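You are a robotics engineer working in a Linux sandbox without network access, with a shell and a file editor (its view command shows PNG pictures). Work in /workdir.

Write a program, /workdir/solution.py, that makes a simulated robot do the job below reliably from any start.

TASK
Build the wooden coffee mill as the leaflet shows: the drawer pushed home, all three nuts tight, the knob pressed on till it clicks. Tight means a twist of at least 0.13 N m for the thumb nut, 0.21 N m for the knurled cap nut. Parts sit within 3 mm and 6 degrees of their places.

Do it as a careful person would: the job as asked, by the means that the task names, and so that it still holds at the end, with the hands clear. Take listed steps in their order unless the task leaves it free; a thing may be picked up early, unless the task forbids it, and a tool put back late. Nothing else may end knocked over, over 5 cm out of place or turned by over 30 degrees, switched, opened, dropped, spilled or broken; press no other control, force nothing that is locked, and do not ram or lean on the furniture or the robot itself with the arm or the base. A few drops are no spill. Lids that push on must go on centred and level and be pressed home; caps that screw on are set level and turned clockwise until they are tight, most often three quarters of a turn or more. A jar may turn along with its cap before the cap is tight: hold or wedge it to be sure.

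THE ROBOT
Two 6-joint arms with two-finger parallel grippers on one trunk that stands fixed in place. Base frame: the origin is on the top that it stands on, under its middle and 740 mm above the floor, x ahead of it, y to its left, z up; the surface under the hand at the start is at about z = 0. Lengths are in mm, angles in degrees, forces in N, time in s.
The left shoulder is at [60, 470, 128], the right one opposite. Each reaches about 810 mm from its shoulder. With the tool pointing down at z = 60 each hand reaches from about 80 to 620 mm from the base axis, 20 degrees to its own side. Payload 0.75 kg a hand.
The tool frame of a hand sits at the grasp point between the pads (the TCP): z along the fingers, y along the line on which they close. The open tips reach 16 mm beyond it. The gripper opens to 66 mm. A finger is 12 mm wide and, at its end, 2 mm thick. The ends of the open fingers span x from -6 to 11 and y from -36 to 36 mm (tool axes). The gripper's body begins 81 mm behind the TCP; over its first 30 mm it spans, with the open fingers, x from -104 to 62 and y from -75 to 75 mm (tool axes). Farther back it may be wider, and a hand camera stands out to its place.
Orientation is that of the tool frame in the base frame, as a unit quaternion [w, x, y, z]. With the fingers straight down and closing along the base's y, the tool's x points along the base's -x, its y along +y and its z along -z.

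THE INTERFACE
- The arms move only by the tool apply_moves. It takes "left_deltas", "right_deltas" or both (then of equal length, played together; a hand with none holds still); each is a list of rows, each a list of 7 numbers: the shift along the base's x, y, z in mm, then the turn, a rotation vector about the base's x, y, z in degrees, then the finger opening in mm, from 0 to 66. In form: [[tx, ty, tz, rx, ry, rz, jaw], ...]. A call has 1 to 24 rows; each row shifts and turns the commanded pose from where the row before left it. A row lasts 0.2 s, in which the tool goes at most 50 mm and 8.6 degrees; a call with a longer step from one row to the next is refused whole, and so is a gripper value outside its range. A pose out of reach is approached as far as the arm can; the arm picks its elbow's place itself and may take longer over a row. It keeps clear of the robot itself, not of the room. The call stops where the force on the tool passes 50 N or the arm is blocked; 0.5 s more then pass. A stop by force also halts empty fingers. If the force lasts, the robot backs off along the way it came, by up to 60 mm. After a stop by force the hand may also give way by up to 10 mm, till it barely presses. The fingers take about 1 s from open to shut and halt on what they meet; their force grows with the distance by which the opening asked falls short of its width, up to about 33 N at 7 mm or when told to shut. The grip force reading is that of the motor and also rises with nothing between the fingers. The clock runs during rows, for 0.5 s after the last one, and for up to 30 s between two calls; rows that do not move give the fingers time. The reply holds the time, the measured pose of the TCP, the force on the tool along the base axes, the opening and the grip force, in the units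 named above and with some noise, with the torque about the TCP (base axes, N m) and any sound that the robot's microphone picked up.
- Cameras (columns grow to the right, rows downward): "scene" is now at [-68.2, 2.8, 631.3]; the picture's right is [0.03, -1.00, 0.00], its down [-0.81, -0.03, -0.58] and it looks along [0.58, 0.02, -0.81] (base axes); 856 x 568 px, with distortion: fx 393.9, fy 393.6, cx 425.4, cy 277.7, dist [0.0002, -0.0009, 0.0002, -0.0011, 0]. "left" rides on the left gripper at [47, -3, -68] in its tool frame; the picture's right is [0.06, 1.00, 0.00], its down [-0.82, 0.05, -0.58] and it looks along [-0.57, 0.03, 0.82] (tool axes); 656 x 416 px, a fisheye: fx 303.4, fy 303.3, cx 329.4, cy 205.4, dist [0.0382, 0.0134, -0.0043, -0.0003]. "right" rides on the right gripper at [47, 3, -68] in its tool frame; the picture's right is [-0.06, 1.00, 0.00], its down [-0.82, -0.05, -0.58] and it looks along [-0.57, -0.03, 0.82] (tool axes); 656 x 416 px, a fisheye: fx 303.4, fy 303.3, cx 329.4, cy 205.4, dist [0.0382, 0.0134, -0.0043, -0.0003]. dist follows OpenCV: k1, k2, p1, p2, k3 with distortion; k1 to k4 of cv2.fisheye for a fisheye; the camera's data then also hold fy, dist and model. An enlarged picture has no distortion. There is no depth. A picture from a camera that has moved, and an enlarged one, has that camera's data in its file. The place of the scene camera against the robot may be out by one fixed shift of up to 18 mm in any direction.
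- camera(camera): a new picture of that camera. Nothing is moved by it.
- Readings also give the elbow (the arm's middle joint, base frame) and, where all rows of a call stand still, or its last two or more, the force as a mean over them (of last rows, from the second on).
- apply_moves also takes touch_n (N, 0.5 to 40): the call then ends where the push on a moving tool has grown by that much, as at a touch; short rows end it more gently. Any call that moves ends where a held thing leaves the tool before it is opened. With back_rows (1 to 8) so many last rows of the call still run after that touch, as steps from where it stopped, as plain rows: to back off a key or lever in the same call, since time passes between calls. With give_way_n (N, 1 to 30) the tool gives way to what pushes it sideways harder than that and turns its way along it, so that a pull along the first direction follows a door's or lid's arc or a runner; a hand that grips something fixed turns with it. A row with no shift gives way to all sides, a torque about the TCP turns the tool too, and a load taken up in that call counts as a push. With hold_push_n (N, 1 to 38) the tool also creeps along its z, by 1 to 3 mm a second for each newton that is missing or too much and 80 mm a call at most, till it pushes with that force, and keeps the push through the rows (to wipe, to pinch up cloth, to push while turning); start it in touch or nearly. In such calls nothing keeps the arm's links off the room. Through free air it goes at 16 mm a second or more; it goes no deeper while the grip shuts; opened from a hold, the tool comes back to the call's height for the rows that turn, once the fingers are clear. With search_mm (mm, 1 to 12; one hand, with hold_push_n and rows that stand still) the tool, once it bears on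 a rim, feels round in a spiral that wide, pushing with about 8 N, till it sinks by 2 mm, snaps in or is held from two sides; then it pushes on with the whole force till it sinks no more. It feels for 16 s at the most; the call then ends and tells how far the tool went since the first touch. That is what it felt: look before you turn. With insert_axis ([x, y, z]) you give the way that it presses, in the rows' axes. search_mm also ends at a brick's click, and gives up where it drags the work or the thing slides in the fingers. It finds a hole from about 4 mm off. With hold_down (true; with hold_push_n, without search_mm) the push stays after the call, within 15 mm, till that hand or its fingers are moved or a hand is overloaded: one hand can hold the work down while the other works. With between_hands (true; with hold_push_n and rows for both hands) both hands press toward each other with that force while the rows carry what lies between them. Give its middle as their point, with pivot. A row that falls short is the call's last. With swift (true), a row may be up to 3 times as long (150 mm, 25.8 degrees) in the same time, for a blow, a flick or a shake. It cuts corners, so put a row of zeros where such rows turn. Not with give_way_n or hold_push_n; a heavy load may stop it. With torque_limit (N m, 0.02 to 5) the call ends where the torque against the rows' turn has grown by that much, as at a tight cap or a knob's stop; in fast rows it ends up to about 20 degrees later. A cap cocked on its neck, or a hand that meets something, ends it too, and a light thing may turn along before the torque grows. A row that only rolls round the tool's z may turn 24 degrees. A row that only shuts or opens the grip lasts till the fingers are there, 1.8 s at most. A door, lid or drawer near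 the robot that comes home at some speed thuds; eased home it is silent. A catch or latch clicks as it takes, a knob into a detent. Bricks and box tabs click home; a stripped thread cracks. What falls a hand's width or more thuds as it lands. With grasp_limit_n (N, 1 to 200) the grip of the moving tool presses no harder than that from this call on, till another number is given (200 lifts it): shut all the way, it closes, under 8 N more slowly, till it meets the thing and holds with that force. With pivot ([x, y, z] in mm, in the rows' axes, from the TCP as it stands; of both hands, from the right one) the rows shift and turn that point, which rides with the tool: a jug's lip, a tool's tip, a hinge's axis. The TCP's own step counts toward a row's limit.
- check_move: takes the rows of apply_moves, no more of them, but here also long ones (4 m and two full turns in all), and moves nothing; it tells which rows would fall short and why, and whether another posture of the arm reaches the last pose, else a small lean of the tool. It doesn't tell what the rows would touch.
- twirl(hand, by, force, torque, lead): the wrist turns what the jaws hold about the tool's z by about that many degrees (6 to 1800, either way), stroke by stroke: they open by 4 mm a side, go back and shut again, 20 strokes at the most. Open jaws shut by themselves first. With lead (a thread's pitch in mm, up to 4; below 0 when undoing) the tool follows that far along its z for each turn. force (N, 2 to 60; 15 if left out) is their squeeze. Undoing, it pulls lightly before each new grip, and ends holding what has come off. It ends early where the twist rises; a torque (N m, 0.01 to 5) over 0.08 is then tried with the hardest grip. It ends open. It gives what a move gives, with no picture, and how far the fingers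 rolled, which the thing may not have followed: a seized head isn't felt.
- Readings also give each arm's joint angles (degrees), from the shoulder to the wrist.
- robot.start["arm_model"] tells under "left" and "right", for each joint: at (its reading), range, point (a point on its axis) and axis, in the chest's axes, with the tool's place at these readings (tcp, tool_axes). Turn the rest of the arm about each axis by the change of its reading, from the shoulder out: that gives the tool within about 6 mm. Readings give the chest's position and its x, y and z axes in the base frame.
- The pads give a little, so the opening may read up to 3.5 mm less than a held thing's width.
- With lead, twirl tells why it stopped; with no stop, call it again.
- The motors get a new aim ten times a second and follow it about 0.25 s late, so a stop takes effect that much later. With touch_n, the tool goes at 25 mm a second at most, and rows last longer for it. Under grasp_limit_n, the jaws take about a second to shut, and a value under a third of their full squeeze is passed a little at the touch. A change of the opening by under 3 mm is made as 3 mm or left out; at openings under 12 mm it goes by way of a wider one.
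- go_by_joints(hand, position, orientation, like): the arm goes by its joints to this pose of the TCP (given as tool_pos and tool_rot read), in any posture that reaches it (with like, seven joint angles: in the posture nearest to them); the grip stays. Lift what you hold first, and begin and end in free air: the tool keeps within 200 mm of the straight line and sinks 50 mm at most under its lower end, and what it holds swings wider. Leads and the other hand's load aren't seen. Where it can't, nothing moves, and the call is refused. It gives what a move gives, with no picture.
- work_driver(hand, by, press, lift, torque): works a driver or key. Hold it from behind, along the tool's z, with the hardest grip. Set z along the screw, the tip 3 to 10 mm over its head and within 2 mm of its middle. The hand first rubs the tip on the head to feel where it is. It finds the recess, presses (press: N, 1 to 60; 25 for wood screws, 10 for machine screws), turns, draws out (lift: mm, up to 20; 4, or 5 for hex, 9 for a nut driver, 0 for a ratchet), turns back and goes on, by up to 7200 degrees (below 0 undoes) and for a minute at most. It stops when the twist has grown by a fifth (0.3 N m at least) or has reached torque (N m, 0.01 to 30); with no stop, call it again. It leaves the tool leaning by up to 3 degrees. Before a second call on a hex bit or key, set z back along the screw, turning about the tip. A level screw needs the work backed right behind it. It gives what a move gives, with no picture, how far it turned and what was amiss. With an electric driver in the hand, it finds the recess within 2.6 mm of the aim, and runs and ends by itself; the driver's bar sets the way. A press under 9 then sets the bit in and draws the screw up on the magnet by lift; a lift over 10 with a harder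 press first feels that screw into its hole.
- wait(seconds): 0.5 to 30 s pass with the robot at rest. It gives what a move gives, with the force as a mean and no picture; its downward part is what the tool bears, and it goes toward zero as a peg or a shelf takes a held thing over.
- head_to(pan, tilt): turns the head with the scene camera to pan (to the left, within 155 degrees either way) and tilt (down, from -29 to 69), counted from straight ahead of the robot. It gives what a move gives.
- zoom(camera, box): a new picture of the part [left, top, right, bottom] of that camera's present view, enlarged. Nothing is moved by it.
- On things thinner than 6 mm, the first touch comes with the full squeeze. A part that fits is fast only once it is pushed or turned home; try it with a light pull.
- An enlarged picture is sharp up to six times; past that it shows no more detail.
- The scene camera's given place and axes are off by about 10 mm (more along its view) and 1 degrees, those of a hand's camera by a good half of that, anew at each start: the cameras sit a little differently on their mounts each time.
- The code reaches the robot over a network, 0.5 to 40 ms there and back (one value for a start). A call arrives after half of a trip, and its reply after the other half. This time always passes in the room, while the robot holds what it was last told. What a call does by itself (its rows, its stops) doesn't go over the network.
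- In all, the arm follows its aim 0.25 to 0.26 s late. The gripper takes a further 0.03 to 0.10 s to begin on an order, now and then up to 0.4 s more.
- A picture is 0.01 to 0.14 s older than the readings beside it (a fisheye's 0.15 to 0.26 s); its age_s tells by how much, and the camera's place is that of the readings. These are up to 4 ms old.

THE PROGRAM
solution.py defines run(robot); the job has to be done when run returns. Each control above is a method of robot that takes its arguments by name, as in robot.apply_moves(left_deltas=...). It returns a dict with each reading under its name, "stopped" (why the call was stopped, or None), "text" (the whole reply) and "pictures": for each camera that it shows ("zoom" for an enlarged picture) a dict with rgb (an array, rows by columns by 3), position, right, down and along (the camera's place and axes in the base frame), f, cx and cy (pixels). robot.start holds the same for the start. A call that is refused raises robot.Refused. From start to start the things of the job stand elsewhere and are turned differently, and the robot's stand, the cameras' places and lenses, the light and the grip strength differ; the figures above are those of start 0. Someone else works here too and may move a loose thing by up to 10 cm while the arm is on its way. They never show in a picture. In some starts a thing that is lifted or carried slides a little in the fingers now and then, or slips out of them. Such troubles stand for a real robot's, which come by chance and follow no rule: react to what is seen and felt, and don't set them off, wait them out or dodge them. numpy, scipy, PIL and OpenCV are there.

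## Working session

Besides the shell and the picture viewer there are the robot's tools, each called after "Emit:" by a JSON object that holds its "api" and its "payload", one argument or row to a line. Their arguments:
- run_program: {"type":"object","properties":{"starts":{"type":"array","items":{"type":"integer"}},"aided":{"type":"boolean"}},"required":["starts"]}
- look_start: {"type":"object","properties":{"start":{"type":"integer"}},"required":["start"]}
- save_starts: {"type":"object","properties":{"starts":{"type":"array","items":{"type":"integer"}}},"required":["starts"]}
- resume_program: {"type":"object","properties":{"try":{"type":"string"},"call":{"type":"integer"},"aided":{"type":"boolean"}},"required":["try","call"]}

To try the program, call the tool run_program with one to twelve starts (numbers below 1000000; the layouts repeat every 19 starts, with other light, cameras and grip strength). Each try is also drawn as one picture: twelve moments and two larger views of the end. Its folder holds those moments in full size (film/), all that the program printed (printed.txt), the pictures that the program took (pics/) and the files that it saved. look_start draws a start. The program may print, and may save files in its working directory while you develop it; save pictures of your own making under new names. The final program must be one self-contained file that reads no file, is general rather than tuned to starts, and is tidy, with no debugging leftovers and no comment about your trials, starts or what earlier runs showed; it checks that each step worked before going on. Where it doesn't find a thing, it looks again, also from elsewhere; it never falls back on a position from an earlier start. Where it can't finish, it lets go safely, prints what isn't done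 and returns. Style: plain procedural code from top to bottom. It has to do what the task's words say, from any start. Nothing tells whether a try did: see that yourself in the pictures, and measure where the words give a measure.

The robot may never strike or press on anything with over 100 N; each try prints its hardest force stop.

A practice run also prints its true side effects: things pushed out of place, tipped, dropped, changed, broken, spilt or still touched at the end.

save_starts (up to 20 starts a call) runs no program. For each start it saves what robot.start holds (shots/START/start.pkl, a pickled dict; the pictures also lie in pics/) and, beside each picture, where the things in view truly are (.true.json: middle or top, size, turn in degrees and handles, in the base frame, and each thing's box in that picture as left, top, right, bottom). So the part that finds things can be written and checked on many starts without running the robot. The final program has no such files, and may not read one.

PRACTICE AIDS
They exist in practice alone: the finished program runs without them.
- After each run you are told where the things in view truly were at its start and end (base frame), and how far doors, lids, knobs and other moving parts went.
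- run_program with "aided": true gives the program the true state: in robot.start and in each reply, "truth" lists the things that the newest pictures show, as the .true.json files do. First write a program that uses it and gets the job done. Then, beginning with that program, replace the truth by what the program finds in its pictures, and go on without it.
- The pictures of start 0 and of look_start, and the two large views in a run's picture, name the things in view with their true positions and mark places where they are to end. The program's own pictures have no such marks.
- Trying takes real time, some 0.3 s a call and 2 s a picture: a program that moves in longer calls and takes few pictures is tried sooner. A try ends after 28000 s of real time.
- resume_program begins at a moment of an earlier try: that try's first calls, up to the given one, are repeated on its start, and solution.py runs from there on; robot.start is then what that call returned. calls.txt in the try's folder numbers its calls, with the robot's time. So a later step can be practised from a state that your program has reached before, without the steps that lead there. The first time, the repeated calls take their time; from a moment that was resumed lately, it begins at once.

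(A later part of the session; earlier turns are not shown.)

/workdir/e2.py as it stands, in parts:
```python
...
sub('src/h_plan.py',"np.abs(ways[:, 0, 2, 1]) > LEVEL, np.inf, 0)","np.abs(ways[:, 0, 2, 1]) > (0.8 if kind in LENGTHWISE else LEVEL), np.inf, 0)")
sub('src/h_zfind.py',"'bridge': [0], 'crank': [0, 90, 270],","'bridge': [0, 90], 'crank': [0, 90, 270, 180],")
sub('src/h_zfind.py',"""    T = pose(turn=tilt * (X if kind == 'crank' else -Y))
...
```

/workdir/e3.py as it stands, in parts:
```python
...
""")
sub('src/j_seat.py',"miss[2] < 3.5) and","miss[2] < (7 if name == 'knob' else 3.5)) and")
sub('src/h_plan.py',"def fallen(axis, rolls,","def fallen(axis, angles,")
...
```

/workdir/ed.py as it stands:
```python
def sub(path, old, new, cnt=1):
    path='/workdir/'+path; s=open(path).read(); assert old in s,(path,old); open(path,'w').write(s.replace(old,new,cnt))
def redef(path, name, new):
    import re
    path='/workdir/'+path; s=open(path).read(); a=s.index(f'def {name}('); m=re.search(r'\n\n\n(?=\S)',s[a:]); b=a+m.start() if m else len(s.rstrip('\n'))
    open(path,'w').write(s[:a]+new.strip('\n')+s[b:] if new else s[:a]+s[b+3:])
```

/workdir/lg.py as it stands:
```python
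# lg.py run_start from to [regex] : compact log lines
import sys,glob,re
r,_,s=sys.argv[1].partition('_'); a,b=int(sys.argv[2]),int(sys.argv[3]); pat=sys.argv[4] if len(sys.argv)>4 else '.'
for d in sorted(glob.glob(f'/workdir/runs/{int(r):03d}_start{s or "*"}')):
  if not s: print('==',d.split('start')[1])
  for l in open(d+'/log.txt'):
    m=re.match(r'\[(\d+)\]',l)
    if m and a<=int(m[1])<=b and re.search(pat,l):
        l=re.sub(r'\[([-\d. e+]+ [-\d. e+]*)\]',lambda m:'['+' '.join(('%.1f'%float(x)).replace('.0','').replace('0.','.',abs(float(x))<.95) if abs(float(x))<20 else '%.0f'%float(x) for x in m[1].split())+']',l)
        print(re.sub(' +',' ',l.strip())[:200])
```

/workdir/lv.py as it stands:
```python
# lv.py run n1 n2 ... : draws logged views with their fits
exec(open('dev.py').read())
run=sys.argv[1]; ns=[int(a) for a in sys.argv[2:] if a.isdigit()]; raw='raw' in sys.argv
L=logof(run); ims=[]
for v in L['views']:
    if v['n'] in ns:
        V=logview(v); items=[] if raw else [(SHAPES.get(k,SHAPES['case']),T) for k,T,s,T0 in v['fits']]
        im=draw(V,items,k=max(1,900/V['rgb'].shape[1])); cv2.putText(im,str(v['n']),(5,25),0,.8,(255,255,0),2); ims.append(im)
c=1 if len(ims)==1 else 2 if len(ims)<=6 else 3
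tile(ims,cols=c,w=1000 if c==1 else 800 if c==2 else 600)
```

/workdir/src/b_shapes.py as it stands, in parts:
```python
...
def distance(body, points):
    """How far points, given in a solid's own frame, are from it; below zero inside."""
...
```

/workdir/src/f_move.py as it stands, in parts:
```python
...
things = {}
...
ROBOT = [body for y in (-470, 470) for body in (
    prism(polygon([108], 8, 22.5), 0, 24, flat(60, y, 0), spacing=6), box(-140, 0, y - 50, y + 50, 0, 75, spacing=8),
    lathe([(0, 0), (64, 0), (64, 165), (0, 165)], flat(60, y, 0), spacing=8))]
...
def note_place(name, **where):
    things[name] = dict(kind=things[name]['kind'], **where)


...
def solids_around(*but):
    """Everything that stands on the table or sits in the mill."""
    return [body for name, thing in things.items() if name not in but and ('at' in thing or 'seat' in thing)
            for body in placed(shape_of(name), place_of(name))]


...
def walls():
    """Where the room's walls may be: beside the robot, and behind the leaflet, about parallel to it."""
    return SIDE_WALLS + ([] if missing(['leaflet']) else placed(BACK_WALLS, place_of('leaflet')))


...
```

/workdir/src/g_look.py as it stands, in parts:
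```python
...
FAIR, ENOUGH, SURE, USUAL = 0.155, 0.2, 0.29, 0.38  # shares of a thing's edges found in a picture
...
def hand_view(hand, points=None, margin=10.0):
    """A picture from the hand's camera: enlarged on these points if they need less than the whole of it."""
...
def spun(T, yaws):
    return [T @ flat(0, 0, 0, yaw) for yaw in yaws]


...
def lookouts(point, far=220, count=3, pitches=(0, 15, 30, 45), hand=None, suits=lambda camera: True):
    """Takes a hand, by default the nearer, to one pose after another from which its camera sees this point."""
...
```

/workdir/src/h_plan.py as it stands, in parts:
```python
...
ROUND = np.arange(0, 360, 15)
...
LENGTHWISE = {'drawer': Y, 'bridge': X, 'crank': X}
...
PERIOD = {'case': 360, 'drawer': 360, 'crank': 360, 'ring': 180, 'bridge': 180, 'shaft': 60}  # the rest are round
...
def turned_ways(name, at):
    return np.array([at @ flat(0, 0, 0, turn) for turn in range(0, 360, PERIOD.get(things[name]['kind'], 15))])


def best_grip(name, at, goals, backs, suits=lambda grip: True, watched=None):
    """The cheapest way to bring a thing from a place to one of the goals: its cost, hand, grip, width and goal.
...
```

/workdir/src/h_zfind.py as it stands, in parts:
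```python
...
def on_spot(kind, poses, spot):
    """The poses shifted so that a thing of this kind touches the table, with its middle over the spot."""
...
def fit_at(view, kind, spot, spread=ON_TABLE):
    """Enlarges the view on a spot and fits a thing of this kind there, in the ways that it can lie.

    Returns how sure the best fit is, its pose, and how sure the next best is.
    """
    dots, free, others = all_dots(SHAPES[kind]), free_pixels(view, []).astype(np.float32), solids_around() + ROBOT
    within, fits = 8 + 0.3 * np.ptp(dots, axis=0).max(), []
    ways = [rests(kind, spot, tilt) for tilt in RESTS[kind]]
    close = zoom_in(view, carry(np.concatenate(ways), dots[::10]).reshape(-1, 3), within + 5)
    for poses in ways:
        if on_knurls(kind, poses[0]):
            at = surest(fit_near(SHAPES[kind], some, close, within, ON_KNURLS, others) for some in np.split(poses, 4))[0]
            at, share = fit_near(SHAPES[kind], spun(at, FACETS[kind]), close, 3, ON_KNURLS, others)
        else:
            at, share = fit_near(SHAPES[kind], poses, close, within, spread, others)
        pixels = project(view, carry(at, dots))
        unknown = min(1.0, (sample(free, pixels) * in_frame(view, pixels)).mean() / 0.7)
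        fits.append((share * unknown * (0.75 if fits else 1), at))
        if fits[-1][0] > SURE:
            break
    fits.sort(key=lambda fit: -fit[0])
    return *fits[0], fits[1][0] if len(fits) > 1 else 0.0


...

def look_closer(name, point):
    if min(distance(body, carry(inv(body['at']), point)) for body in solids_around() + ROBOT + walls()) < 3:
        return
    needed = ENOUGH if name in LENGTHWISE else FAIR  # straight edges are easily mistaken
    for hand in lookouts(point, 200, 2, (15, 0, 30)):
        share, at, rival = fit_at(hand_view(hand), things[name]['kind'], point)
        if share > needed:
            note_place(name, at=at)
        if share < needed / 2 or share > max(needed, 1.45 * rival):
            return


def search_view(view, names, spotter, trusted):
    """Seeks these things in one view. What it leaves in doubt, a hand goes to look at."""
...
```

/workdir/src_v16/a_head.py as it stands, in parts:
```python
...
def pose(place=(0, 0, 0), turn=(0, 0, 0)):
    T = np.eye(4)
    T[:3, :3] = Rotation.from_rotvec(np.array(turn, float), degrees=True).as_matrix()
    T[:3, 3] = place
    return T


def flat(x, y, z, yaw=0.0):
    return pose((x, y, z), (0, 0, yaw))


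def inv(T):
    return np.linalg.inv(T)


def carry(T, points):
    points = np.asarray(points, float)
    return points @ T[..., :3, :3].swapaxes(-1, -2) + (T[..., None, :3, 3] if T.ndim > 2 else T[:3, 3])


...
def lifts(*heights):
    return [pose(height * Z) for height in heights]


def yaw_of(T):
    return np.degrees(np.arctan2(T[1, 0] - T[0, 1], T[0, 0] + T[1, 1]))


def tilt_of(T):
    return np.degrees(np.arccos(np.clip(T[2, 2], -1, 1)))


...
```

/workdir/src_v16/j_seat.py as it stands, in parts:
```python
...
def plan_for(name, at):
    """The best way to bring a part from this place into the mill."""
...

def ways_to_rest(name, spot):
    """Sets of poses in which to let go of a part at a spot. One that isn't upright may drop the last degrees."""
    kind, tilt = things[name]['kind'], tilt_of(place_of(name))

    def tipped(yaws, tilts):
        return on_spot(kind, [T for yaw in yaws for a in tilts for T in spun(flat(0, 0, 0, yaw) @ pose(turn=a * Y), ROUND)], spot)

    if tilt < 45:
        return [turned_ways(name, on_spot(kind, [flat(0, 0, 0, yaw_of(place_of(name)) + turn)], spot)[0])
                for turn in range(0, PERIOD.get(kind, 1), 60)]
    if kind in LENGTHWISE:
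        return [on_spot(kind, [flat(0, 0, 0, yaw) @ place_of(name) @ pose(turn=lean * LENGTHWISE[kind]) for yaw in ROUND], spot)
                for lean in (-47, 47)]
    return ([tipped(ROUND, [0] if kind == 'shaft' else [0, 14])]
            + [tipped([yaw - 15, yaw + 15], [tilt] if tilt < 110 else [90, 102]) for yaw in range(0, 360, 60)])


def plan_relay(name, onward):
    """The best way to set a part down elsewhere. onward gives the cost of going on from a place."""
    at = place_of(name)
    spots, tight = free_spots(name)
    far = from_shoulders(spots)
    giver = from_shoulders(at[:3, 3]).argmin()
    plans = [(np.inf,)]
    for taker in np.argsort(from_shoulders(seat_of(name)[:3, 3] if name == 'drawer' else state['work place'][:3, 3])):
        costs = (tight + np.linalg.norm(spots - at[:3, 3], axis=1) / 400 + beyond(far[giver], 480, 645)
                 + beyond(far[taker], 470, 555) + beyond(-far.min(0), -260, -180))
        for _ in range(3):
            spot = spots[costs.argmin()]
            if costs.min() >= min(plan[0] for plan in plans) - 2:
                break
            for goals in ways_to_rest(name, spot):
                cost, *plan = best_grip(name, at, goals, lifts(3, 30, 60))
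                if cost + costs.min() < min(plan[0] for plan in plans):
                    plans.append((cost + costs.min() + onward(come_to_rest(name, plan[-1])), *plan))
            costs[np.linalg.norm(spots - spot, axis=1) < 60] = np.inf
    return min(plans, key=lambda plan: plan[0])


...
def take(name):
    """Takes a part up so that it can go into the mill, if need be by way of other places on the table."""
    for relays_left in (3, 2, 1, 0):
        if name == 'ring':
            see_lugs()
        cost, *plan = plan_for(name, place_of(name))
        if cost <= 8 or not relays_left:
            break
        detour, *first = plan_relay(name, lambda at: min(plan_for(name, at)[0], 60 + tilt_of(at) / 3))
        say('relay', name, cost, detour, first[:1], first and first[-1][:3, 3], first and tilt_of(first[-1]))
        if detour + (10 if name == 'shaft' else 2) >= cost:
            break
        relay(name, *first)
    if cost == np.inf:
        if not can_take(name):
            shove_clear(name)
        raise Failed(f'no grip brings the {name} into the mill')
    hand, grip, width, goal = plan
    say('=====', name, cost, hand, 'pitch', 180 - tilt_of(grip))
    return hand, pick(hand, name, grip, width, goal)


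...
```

```bash
cd /workdir && python3 lg.py 46_2 130 150 'FIT_AT' | cut -c1-150;  python3 lg.py 46_2 300 331 'FIT_AT|move' | cut -c1-150; python3 lg.py 46_2 304 312 'fit cap' | cut -c1-150; python3 lg.py 46_1 71 79 'TEXT|STOP' | cut -c1-250; python3 lv.py 46_2 145 148 305 307 326 329 raw
```

```text
[137] FIT_AT scene cap nut [422 -255] 0.20 [419 -254 19.2] 180
[138] FIT_AT scene cap nut [540 200] 0.04 [551 209 .1] 0
[139] FIT_AT scene cap nut [338 362] 0.01 [345 383 -0] 0
[140] FIT_AT scene cap nut [300 420] 0.03 [320 436 -0] 0
[141] FIT_AT scene cap nut [270 -345] 0.02 [259 -352 -.1] 0
[145] FIT_AT right cap nut [419 -254] 0.22 [420 -254 8] 0
[148] FIT_AT right cap nut [419 -254] 0.00 [412 -247 .1] 0
[300] move right 9 cmd [105 198 -103] got [94 187 -104] at [380 -283 124] F [-6.5 -5.1 .3] gap 31.9
[301] move right 3 cmd [0 0 0] got [.8 .3 -.3] at [381 -283 124] F [-6.7 -4.5 -1.3] gap 65.8
[303] fit cap nut share 0.05 moved [1.5 -2.9 -.1 -0 -0 10.4] 0.6s
[303] fit cap nut share 0.05 moved [7.5 -2.9 .1 .1 -.5 14.3] 0.6s
[303] fit cap nut share 0.05 moved [-7.3 -5 -.9 0 .5 49] 0.6s
[303] fit cap nut share 0.05 moved [4.6 -7.9 .7 -.6 .7 32] 1.0s
[303] fit cap nut share 0.11 moved [1.9 .6 .4 .1 -.1 31] 1.3s
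[303] fit cap nut share 0.11 moved [-.4 -.1 .3 .2 -.1 -.8] 0.5s
[303] fit cap nut share 0.09 moved [.6 -.5 -1.4 0 0 -13.6] 0.5s
[303] fit cap nut share 0.18 moved [-.7 2.8 -.8 .5 -0 30] 0.5s
[303] fit cap nut share 0.06 moved [-6.8 -7.8 .8 2.1 .9 69] 0.7s
[303] fit cap nut share 0.05 moved [1.5 -0 .1 -.3 1.4 -7.3] 0.6s
[303] fit cap nut share 0.06 moved [-.4 -1.5 -.4 -.7 -.3 11.2] 0.6s
[303] fit cap nut share 0.26 moved [-.7 -.1 1.1 -9.4 -5.6 -4.2] 0.4s
[303] fit cap nut share 0.06 moved [1 -.3 -.3 .2 .7 3.9] 0.6s
[303] fit cap nut share 0.06 moved [-3.1 -7.3 -.7 -.1 0 67] 0.6s
[303] fit cap nut share 0.10 moved [.7 -2.6 -1.8 -1.7 -2.3 47] 0.6s
[303] fit cap nut share 0.05 moved [-2.2 -.5 .5 2.6 -1.1 24] 0.6s
[303] fit cap nut share 0.12 moved [-.2 0 .1 -1.4 -.4 -2] 0.5s
[303] FIT_AT right cap nut [420 -256] 0.20 [426 -253 15.3] 114
[304] move right 4 cmd [28 15.8 -43] got [30 17 -41] at [411 -266 82] F [-8.1 -4.6 -.4] gap 37.8
[305] fit cap nut share 0.27 moved [.2 .1 -0 -.8 .1 -.5] 0.7s
[306] move right 4 cmd [-1.1 3.6 -35] got [3.6 2.7 -30] at [415 -264 52] F [.7 .4 4.4] gap 37.8
[307] fit cap nut share 0.00 moved [.7 -4.6 -0 0 0 .9] 0.4s
[308] move right 8 cmd [.1 -7.3 66] got [-5.4 -4.6 52] at [410 -268 104] F [1.2 .6 -6.5] gap 37.8
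[309] move right 10 cmd [-132 -211 116] got [-122 -203 124] at [287 -471 228] F [7.5 1.4 4] gap 37.8
[310] move left 14 cmd [27 -397 5.7] got [24 -390 5.2] at [310 77 236] F [-5.5 8.5 -2.8] gap 66.0
[311] fit mix share 0.39 moved [.6 -.3 -.7 .1 -0 .1] 1.4s
[311] fit mix share 0.39 moved [.6 -.2 -.7 .1 -0 .1] 1.3s
[312] move left 15 cmd [-30 397 -10.7] got [-24 393 -7.9] at [286 469 228] F [7.4 0 3.6] gap 66.0
[313] move right 10 cmd [132 212 -74] got [123 203 -74] at [410 -268 154] F [-7.8 -5.1 -2.5] gap 37.8
[314] move right 3 cmd [0 0 0] got [.5 .3 0] at [411 -268 154] F [-7.2 -5.2 -2] gap 65.8
[315] fit cap nut share 0.00 moved [-12.3 5.8 -0 -0 0 .3] 0.6s
[316] move right 10 cmd [-132 -212 74] got [-123 -202 74] at [288 -470 228] F [7.9 .2 2.8] gap 65.8
[319] fit cap nut share 0.16 moved [-1.8 -2.1 .1 0 0 -10.1] 0.5s
[319] fit cap nut share 0.10 moved [-10.2 3.7 0 -.2 -.5 .8] 0.6s
[319] fit cap nut share 0.17 moved [-3.9 -10.7 -.1 .1 .6 64] 0.6s
[319] fit cap nut share 0.15 moved [5.8 -.8 -.1 -.2 -.3 -11.4] 0.5s
[319] fit cap nut share 0.10 moved [-8.7 5.2 -.2 -1.1 -1.1 44] 0.5s
[319] fit cap nut share 0.19 moved [-.3 -0 .1 -8.4 5.2 .6] 0.3s
[319] fit cap nut share 0.26 moved [-9.8 1.2 -.1 -0 -.1 -12.1] 0.4s
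[319] fit cap nut share 0.11 moved [-14 .4 .2 -.2 -1.1 -3.3] 0.6s
[319] fit cap nut share 0.12 moved [-14.8 -2.9 .6 -.8 -.5 48] 0.5s
[319] fit cap nut share 0.12 moved [-6.8 -1.5 .1 .1 .1 26] 0.5s
[319] fit cap nut share 0.12 moved [-10.1 8 .3 .9 1 71] 0.5s
[319] fit cap nut share 0.12 moved [-.1 0 .1 .1 0 .3] 0.3s
[319] fit cap nut share 0.11 moved [-18.8 5.6 .5 -.1 -1.4 47] 0.6s
[319] fit cap nut share 0.11 moved [-17.6 .5 0 .9 -.2 32] 0.6s
[319] fit cap nut share 0.11 moved [-14.5 -.3 .1 .6 .1 39] 0.6s
[319] fit cap nut share 0.10 moved [-14 5.5 -.1 -2.1 -1.5 54] 0.6s
[319] fit cap nut share 0.13 moved [.2 -.3 .1 -.1 -.6 7.1] 0.4s
[319] FIT_AT scene cap nut [468 -205] 0.20 [458 -204 19.2] 180
[320] fit cap nut share 0.01 moved [23 3.8 0 0 0 -12.4] 0.5s
[320] fit cap nut share 0.03 moved [-19.2 6.6 -0 -.2 .4 -6.3] 0.6s
[320] fit cap nut share 0.06 moved [13.6 14.7 0 0 -0 39] 0.6s
[320] fit cap nut share 0.04 moved [28 11.6 -0 .8 -.9 85] 0.5s
[320] fit cap nut share 0.04 moved [22 23 -.1 .2 .1 22] 0.6s
[320] fit cap nut share 0.06 moved [1.8 1.4 -0 -6.5 7.6 .1] 0.4s
[320] fit cap nut share 0.03 moved [5.5 18.7 0 0 -0 -11.1] 0.2s
[320] fit cap nut share 0.05 moved [-.6 26 .1 -.1 -.1 84] 0.4s
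[320] fit cap nut share 0.09 moved [17.6 21 -0 -.6 -.1 13.9] 0.6s
[320] fit cap nut share 0.03 moved [-10.4 7 0 .3 -.1 -4.3] 0.6s
[320] fit cap nut share 0.02 moved [20 4.6 -0 0 0 17.7] 0.6s
[320] fit cap nut share 0.12 moved [8.8 3.3 -0 4.3 -8.2 2.1] 0.5s
[320] fit cap nut share 0.05 moved [-3.2 18.3 -0 -1.2 .8 84] 0.7s
[320] fit cap nut share 0.06 moved [7.7 17.1 -0 -.3 .1 35] 0.7s
[320] fit cap nut share 0.02 moved [23 1.2 0 -1.3 .8 79] 0.6s
[320] fit cap nut share 0.03 moved [22 5.2 -.1 -1.6 -0 33] 0.7s
[320] fit cap nut share 0.06 moved [-.7 -.4 -.1 -.6 -.1 -4.6] 0.5s
[320] FIT_AT scene cap nut [338 360] 0.01 [360 364 0] 0
[321] fit cap nut share 0.05 moved [22 24 -0 0 -0 10.6] 0.3s
[321] fit cap nut share 0.02 moved [-.6 16.9 0 0 -.1 73] 0.6s
[321] fit cap nut share 0.03 moved [-.1 4.2 0 .1 -.2 1.7] 0.6s
[321] fit cap nut share 0.01 moved [0 11.6 -0 .1 -.2 9.2] 0.7s
[321] fit cap nut share 0.03 moved [13.9 8.2 -0 .3 .3 65] 0.7s
[321] fit cap nut share 0.02 moved [7.4 -4 0 -.8 .4 -.9] 0.3s
[321] fit cap nut share 0.04 moved [18.9 20 -.1 0 -0 10.1] 0.5s
[321] fit cap nut share 0.03 moved [16.8 24 .1 .2 -.5 39] 0.6s
[321] fit cap nut share 0.02 moved [22 -3.1 -0 .2 -.1 -2.6] 0.6s
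[321] fit cap nut share 0.03 moved [16.6 -2.4 -0 .4 -0 -5.4] 0.7s
[321] fit cap nut share 0.03 moved [19.7 28 .1 -.2 -.1 83] 0.5s
[321] fit cap nut share 0.04 moved [2.8 -2.6 -0 7.5 5.3 2.2] 0.5s
[321] fit cap nut share 0.06 moved [19.3 25 .1 -1 .6 57] 0.7s
[321] fit cap nut share 0.04 moved [19.5 8.5 -.1 -.6 .2 -2.5] 0.7s
[321] fit cap nut share 0.04 moved [24 17.1 -0 .2 -.2 75] 0.7s
[321] fit cap nut share 0.04 moved [22 22 -0 .2 -.5 68] 0.5s
[321] fit cap nut share 0.12 moved [3 -1.5 .3 3.1 4.9 0] 0.5s
[321] FIT_AT scene cap nut [310 370] 0.02 [331 365 12.1] 90
[322] fit cap nut share 0.05 moved [18 13.2 -0 -0 -0 -8.7] 0.6s
[322] fit cap nut share 0.05 moved [14.6 21 0 -.2 .1 51] 0.7s
[322] fit cap nut share 0.05 moved [18.1 -12.3 0 -1.8 -.7 47] 0.6s
[322] fit cap nut share 0.03 moved [18.7 -11 .1 -0 -.8 7.8] 0.7s
[322] fit cap nut share 0.04 moved [27 1.4 -0 -.1 -.1 48] 0.5s
[322] fit cap nut share 0.07 moved [3.7 4 0 -7.5 6.6 -0.9] 0.6s
[322] fit cap nut share 0.04 moved [12.6 8.7 0 -0 -0 1.5] 0.6s
[322] fit cap nut share 0.05 moved [18 -4.5 -0 -0 -.4 2] 0.4s
[322] fit cap nut share 0.06 moved [11.8 -3 0 .4 .2 17.6] 0.7s
[322] fit cap nut share 0.04 moved [21 4.7 -0 -.1 .1 77] 1.4s
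[322] fit cap nut share 0.04 moved [26 -4.7 -0 .3 .2 79] 1.0s
[322] fit cap nut share 0.05 moved [.1 0 0 .1 .3 -1.2] 0.3s
[322] fit cap nut share 0.08 moved [22 -11.8 .2 -.4 -.3 27] 0.6s
[322] fit cap nut share 0.05 moved [11 6 -.1 1 .5 62] 0.8s
[322] fit cap nut share 0.07 moved [25 -14.3 -0 -.2 -.4 63] 0.6s
[322] fit cap nut share 0.08 moved [27 -8.2 .1 .4 .2 80] 0.5s
[322] fit cap nut share 0.13 moved [1.6 4.7 -0 -5.6 .7 -5.4] 0.5s
[322] FIT_AT scene cap nut [302 422] 0.03 [320 436 -0] 0
[323] fit cap nut share 0.02 moved [-10.2 7.9 -0 0 -0 -12.9] 0.7s
[323] fit cap nut share 0.02 moved [-12.2 10.8 0 -0 0 8.7] 1.1s
[323] fit cap nut share 0.03 moved [-24 11.4 0 -.2 -.1 75] 0.6s
[323] fit cap nut share 0.02 moved [-10.1 9.7 0 -0 -.2 -2.7] 0.5s
[323] fit cap nut share 0.02 moved [.5 4.7 .1 .4 .2 50] 0.7s
[323] fit cap nut share 0.03 moved [.4 2.2 -0 0 -0 1.6] 0.5s
[323] fit cap nut share 0.01 moved [-13.2 8.3 .1 -0 -0 1.4] 0.5s
[323] fit cap nut share 0.02 moved [-5.9 11.7 0 0 -.3 10.8] 0.7s
[323] fit cap nut share 0.02 moved [-16.1 -2.8 -0 -.1 -0 80] 0.6s
[323] fit cap nut share 0.02 moved [-8.8 4.1 .1 0 .1 -3.8] 0.7s
[323] fit cap nut share 0.01 moved [-4.7 22 -0 -.1 0 84] 0.7s
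[323] fit cap nut share 0.02 moved [0 -0 0 .1 -.3 -.2] 0.6s
[323] fit cap nut share 0.02 moved [-13.1 11.5 0 -.3 -.3 34] 0.7s
[323] fit cap nut share 0.02 moved [-13.2 5.5 -.1 -.1 0 23] 0.6s
[323] fit cap nut share 0.02 moved [-10 8.4 0 .1 0 32] 0.7s
[323] fit cap nut share 0.02 moved [-15.9 7 -0 0 0 -1.1] 0.6s
[323] fit cap nut share 0.02 moved [.2 -.1 -0 -.1 0 -2.5] 0.3s
[323] FIT_AT scene cap nut [72 -32] 0.02 [74 -21 15.1] 115
[324] move right 11 cmd [143 250 -103] got [135 235 -104] at [423 -234 125] F [-6.9 -4.6 -.2] gap 65.8
[326] fit cap nut share 0.23 moved [1.4 .3 8.1 -.2 -0 -13.4] 0.5s
[326] fit cap nut share 0.08 moved [-3.4 4.5 1.6 -.7 1.2 41] 0.6s
[326] fit cap nut share 0.05 moved [-4.5 -8.5 -.1 -.2 -.7 82] 0.6s
[326] fit cap nut share 0.04 moved [2.4 2.6 -.7 -.1 -1.9 7] 0.6s
[326] fit cap nut share 0.04 moved [7.4 9.4 -.2 -.8 -2.5 83] 0.6s
[326] fit cap nut share 0.10 moved [-.7 -.7 1.2 -8.7 -6.2 -3.6] 0.4s
[326] fit cap nut share 0.26 moved [1.1 .2 .3 -.1 -0 16.6] 0.4s
[326] fit cap nut share 0.05 moved [-3.7 2 -.1 .1 .3 39] 0.6s
[326] fit cap nut share 0.08 moved [-4.8 -5.8 3 -.2 .4 68] 0.6s
[326] fit cap nut share 0.15 moved [10 1.3 .5 -2.1 .8 35] 0.6s
[326] fit cap nut share 0.06 moved [-.5 2.2 1.9 -.4 .5 -9.1] 0.6s
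[326] fit cap nut share 0.18 moved [.3 .2 -.7 -7.8 -4.4 7.6] 0.4s
[326] fit cap nut share 0.08 moved [-1.8 -.8 2.1 .5 -3.3 -3] 0.6s
[326] fit cap nut share 0.08 moved [-0 -2.2 1.7 1.2 -0 4.3] 0.7s
[326] fit cap nut share 0.13 moved [3.9 -.1 .1 -.8 -.8 43] 0.6s
[326] fit cap nut share 0.07 moved [.9 .5 .8 -.3 -.6 3.3] 0.6s
[326] fit cap nut share 0.12 moved [-0 0 -0 .2 -.6 .1] 0.5s
[326] FIT_AT right cap nut [458 -204] 0.23 [459 -203 8.1] 0
[327] move right 16 cmd [113 -115 57] got [118 -111 64] at [541 -345 189] F [-18.9 -1.1 -5.7] gap 65.8
[329] fit cap nut share 0.26 moved [-3.3 6.7 .3 -.1 .1 15.7] 0.6s
[329] fit cap nut share 0.16 moved [-4.5 5.8 -.5 -.4 -.5 62] 0.6s
[329] fit cap nut share 0.19 moved [-1.7 -5 1.1 .2 -.9 27] 0.6s
[329] fit cap nut share 0.17 moved [4.7 -5.8 .2 -.1 .8 31] 0.6s
[329] fit cap nut share 0.08 moved [-.1 1.3 1.2 -.5 .9 -8.6] 1.5s
[329] fit cap nut share 0.27 moved [-0 .5 -.5 4.6 -10.3 -.5] 0.7s
[329] fit cap nut share 0.40 moved [.9 -.3 -.3 -.2 -.3 -13.7] 0.6s
[329] fit cap nut share 0.09 moved [-.6 1.3 -.4 .5 .6 1.6] 0.7s
[329] fit cap nut share 0.15 moved [.4 -2.2 .8 -.3 -.2 11.3] 0.7s
[329] fit cap nut share 0.09 moved [8.6 -7.5 .1 -.1 .4 32] 0.7s
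[329] fit cap nut share 0.08 moved [.7 1.1 .1 .2 -.3 -3.1] 0.7s
[329] fit cap nut share 0.12 moved [.3 -.5 .6 .1 -.1 0] 0.5s
[329] fit cap nut share 0.07 moved [1.1 .4 .2 0 .7 -7.5] 0.7s
[329] fit cap nut share 0.11 moved [.7 .2 -.5 -.1 .2 5.3] 0.6s
[329] fit cap nut share 0.10 moved [.1 -1.3 -.2 -.4 -.2 -1.6] 0.7s
[329] fit cap nut share 0.09 moved [1 -1.4 -.2 .4 .4 -7.4] 0.6s
[329] fit cap nut share 0.12 moved [-.2 .3 -.3 -.2 .2 .6] 0.5s
[329] FIT_AT right cap nut [458 -204] 0.00 [454 -197 .3] 0
[330] move right 16 cmd [-89 128 -46] got [-92 129 -61] at [449 -216 128] F [12.3 8.9 .2] gap 65.8
[331] fit cap nut share 0.23 moved [-.5 -.4 .3 -.1 .1 -.4] 1.0s
[305] fit cap nut share 0.27 moved [.2 .1 -0 -.8 .1 -.5] 0.7s
[307] fit cap nut share 0.00 moved [.7 -4.6 -0 0 0 .9] 0.4s
[72] TEXT right hand out of reach, approached as far as the arm can: row 3 (row 3: the arm would meet the robot's body; short by 12.0 mm and 0.0 degrees)
[76] TEXT right hand out of reach, approached as far as the arm can: row 2 (row 2: the arm would meet the robot's body; short by 3.0 mm and 0.0 degrees)
```

```bash
cd /workdir && python3 - <<'P'
from ed import *
redef('src/h_zfind.py','look_closer','''def look_closer(name, point):
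    if min(distance(body, carry(inv(body['at']), point)) for body in solids_around() + ROBOT + walls()) < 3:
        return
    needed, found = ENOUGH if name in LENGTHWISE else FAIR, None  # long, straight edges are easily mistaken
    for hand in lookouts(point, 200, 2, (15, 0, 30)):
        share, at, rival = fit_at(hand_view(hand), things[name]['kind'], point)
        if share > needed:
            found = at
        if share < needed / 2 or share > max(needed, 1.45 * rival):
            break
    if found is not None:
        note_place(name, at=found)
''')
sub('src/h_zfind.py',"""        fits.append((share * unknown * (0.75 if fits else 1), at))
""","""        afloat = carry(at, dots)[:, 2].min() / (4 * spread[2])
        fits.append((share * unknown / (1 + afloat ** 2) * (0.75 if fits else 1), at))
""")
redef('src/j_seat.py','ways_to_rest','''def ways_to_rest(name, at, spot):
    """Sets of poses in which to let go of a part at a spot. One that isn't upright may drop the last degrees."""
    kind, tilt = things[name]['kind'], tilt_of(at)

    def tipped(yaws, tilts):
        return on_spot(kind, [T for yaw in yaws for a in tilts for T in spun(flat(0, 0, 0, yaw) @ pose(turn=a * Y), ROUND)], spot)

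    if tilt < 45:
        return [turned_ways(name, on_spot(kind, [flat(0, 0, 0, yaw_of(at) + turn)], spot)[0])
                for turn in range(0, PERIOD.get(kind, 1), 60)]
    if kind in LENGTHWISE:
        return [on_spot(kind, [flat(0, 0, 0, yaw) @ at @ pose(turn=lean * LENGTHWISE[kind]) for yaw in ROUND], spot)
                for lean in (-47, 47)]
    return ([tipped(ROUND, [0] if kind == 'shaft' else [0, 14])]
            + [tipped([yaw - 15, yaw + 15], [tilt] if tilt < 110 else [90, 102]) for yaw in range(0, 360, 60)])


def onward_cost(name, at):
    """The cost of bringing a part from this place into the mill, if need be after standing it up."""
    cost = plan_for(name, at)[0]
    if cost == np.inf and 45 < tilt_of(at) < 110:
        cost = 40 + best_grip(name, at, ways_to_rest(name, at, at[:3, 3])[0], lifts(3, 30, 60))[0]
    return min(cost, 60 + tilt_of(at) / 3 if tilt_of(at) > 45 else 35)
''')
sub('src/j_seat.py',"for goals in ways_to_rest(name, spot):","for goals in ways_to_rest(name, at, spot):")
sub('src/j_seat.py',"lambda at: min(plan_for(name, at)[0], 60 + tilt_of(at) / 3))","lambda at: onward_cost(name, at))")
P
grep -n "ways_to_rest" src/*.py; python3 lg.py 41_ 0 2000 'relay ' | cut -c1-110 | awk '{print}' | head -40
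```

```text
src/j_seat.py:134:def ways_to_rest(name, at, spot):
src/j_seat.py:155:        cost = 40 + best_grip(name, at, ways_to_rest(name, at, at[:3, 3])[0], lifts(3, 30, 60))[0]
src/j_seat.py:173:            for goals in ways_to_rest(name, at, spot):
== 63
[147] relay drawer 8.452842718898012 2.182924119169525 ['right'] [177 -273 0] 8.537736462515939e-07
[485] relay thumb nut 2 inf 2.7414798247397707 ['left'] [240 285 0] 0.0
[654] relay wheel 10.194509929775649 5.576663982974316 ['right'] [195 -30 0] 8.537736462515939e-07
[747] relay cap nut inf 0.7214767878379621 ['right'] [150 15 0] 0.0
== 66
[144] relay drawer inf 3.6223920002622245 ['right'] [-3.2 -224 0] 0.0
[154] relay drawer inf 4.594123809856077 ['right'] [60 -237 0] 0.0
[389] relay thumb nut 1 inf 4.977365405414016 ['left'] [330 -45 0] 0.0
== 70
[415] relay bridge inf inf [] [] []
[428] relay bridge inf inf [] [] []
[472] relay bridge inf inf [] [] []
[557] relay bridge inf inf [] [] []
[569] relay bridge inf inf [] [] []
[629] relay bridge inf inf [] [] []
== 71
[694] relay cap nut inf 5.11921276610929 ['right'] [120 -75 0] 0.0
[865] relay knob 10.705344391473332 5.1203199039615335 ['left'] [27 153 12.2] 82.89730028752489
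== 73
[369] relay thumb nut 1 inf 4.182470361788669 ['left'] [315 -30 0] 0.0
[384] relay thumb nut 1 inf 4.592934060621121 ['left'] [315 -30 0] 8.537736462515939e-07
[744] relay cap nut inf 2.6028602230840208 ['right'] [180 -225 0] 8.537736462515939e-07
== 74
[352] relay thumb nut 1 inf 4.180816273124785 ['left'] [330 -45 0] 8.537736462515939e-07
== 75
[705] relay crank 13.251551818988755 3.426929230306037 ['right'] [178 7.2 0] 0.0
[763] relay cap nut inf 0.7263954762471997 ['right'] [150 0 0] 0.0
== 76
[327] relay thumb nut 1 inf 3.9243077059491336 ['left'] [315 -45 0] 0.0
[459] relay thumb nut 2 inf 1.8381350638257343 ['right'] [405 -150 0] 8.537736462515939e-07
== 77
[475] relay thumb nut 2 inf 6.738580356516979 ['left'] [375 -30 0] 0.0
[862] relay knob 10.369214434431854 4.8385055800728365 ['right'] [312 -387 12.2] 82.74249670470799
== 78
[612] relay crank 8.427332787799848 4.884090258422024 ['right'] [181 -36 0] 0.0
[696] relay cap nut inf 2.6609377272439194 ['right'] [135 0 0] 0.0
== 79
[742] relay cap nut inf 11.983752634071127 ['right'] [405 60 0] 0.0
== 80
```

```bash
cd /workdir && ls && wc -l src/* && df -h . | tail -1 && du -sh runs
```

```text
a.txt
an1.py
an10.py
an11.py
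an12.py
an13.py
an14.py
an15.py
an16.py
an17.py
an18.py
an19.py
an2.py
an20.py
an21.py
an22.py
an23.py
an24.py
an25.py
an26.py
an27.py
an28.py
an29.py
an3.py
an30.py
an31.py
an32.py
an4.py
an40.py
an41.py
an42.py
an43.py
an44.py
an45.py
an46.py
an47.py
an48.py
an49.py
an50.py
an51.py
an52.py
an8.py
an9.py
b.txt
build.sh
chk.py
cp.py
dev.py
dump.py
e1.py
e2.py
e3.py
ed.py
exp
final.sh
fix1.py
fix10.py
fix11.py
fix12.py
fix13.py
fix14.py
fix15.py
fix16.py
fix17.py
fix18.py
fix2.py
fix3.py
fix4.py
fix5.py
fix6.py
fix7.py
fix8.py
fix9.py
g1.py
g10.py
g11.py
g12.py
g13.py
g2.py
g3.py
g4.py
g5.py
g6.py
g7.py
g8.py
g9.py
ims0.pkl
ims1.pkl
ims4.pkl
ims5.pkl
k1.py
kin.py
kin5.pkl
leaf.npy
lg.py
lv.py
m.png
m2.png
m3.png
m4.png
mk.py
mk2.py
mont.py
o1.txt
o2.txt
odd.pkl
pics
rel.py
rings.pkl
rings2.pkl
runs
sc.py
shots
sim.py
sol_v13.py
solution.py
src
src_v10
src_v11
src_v12
src_v13
src_v14
src_v15
src_v16
src_v4
src_v7
src_v8
src_v9
start0
t.py
t1.py
up.pkl
    88 src/a_head.py
   184 src/b_shapes.py
    99 src/c_parts.py
   144 src/d_fit.py
   175 src/e_arm.py
   198 src/f_move.py
   187 src/g_look.py
   143 src/h_plan.py
   122 src/h_spots.py
   303 src/h_zfind.py
   134 src/i_pick.py
   402 src/j_seat.py
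   280 src/k_nuts.py
   162 src/l_place.py
  2621 total
/dev/vda        252G   22G   60G  27% /
20G	runs
```

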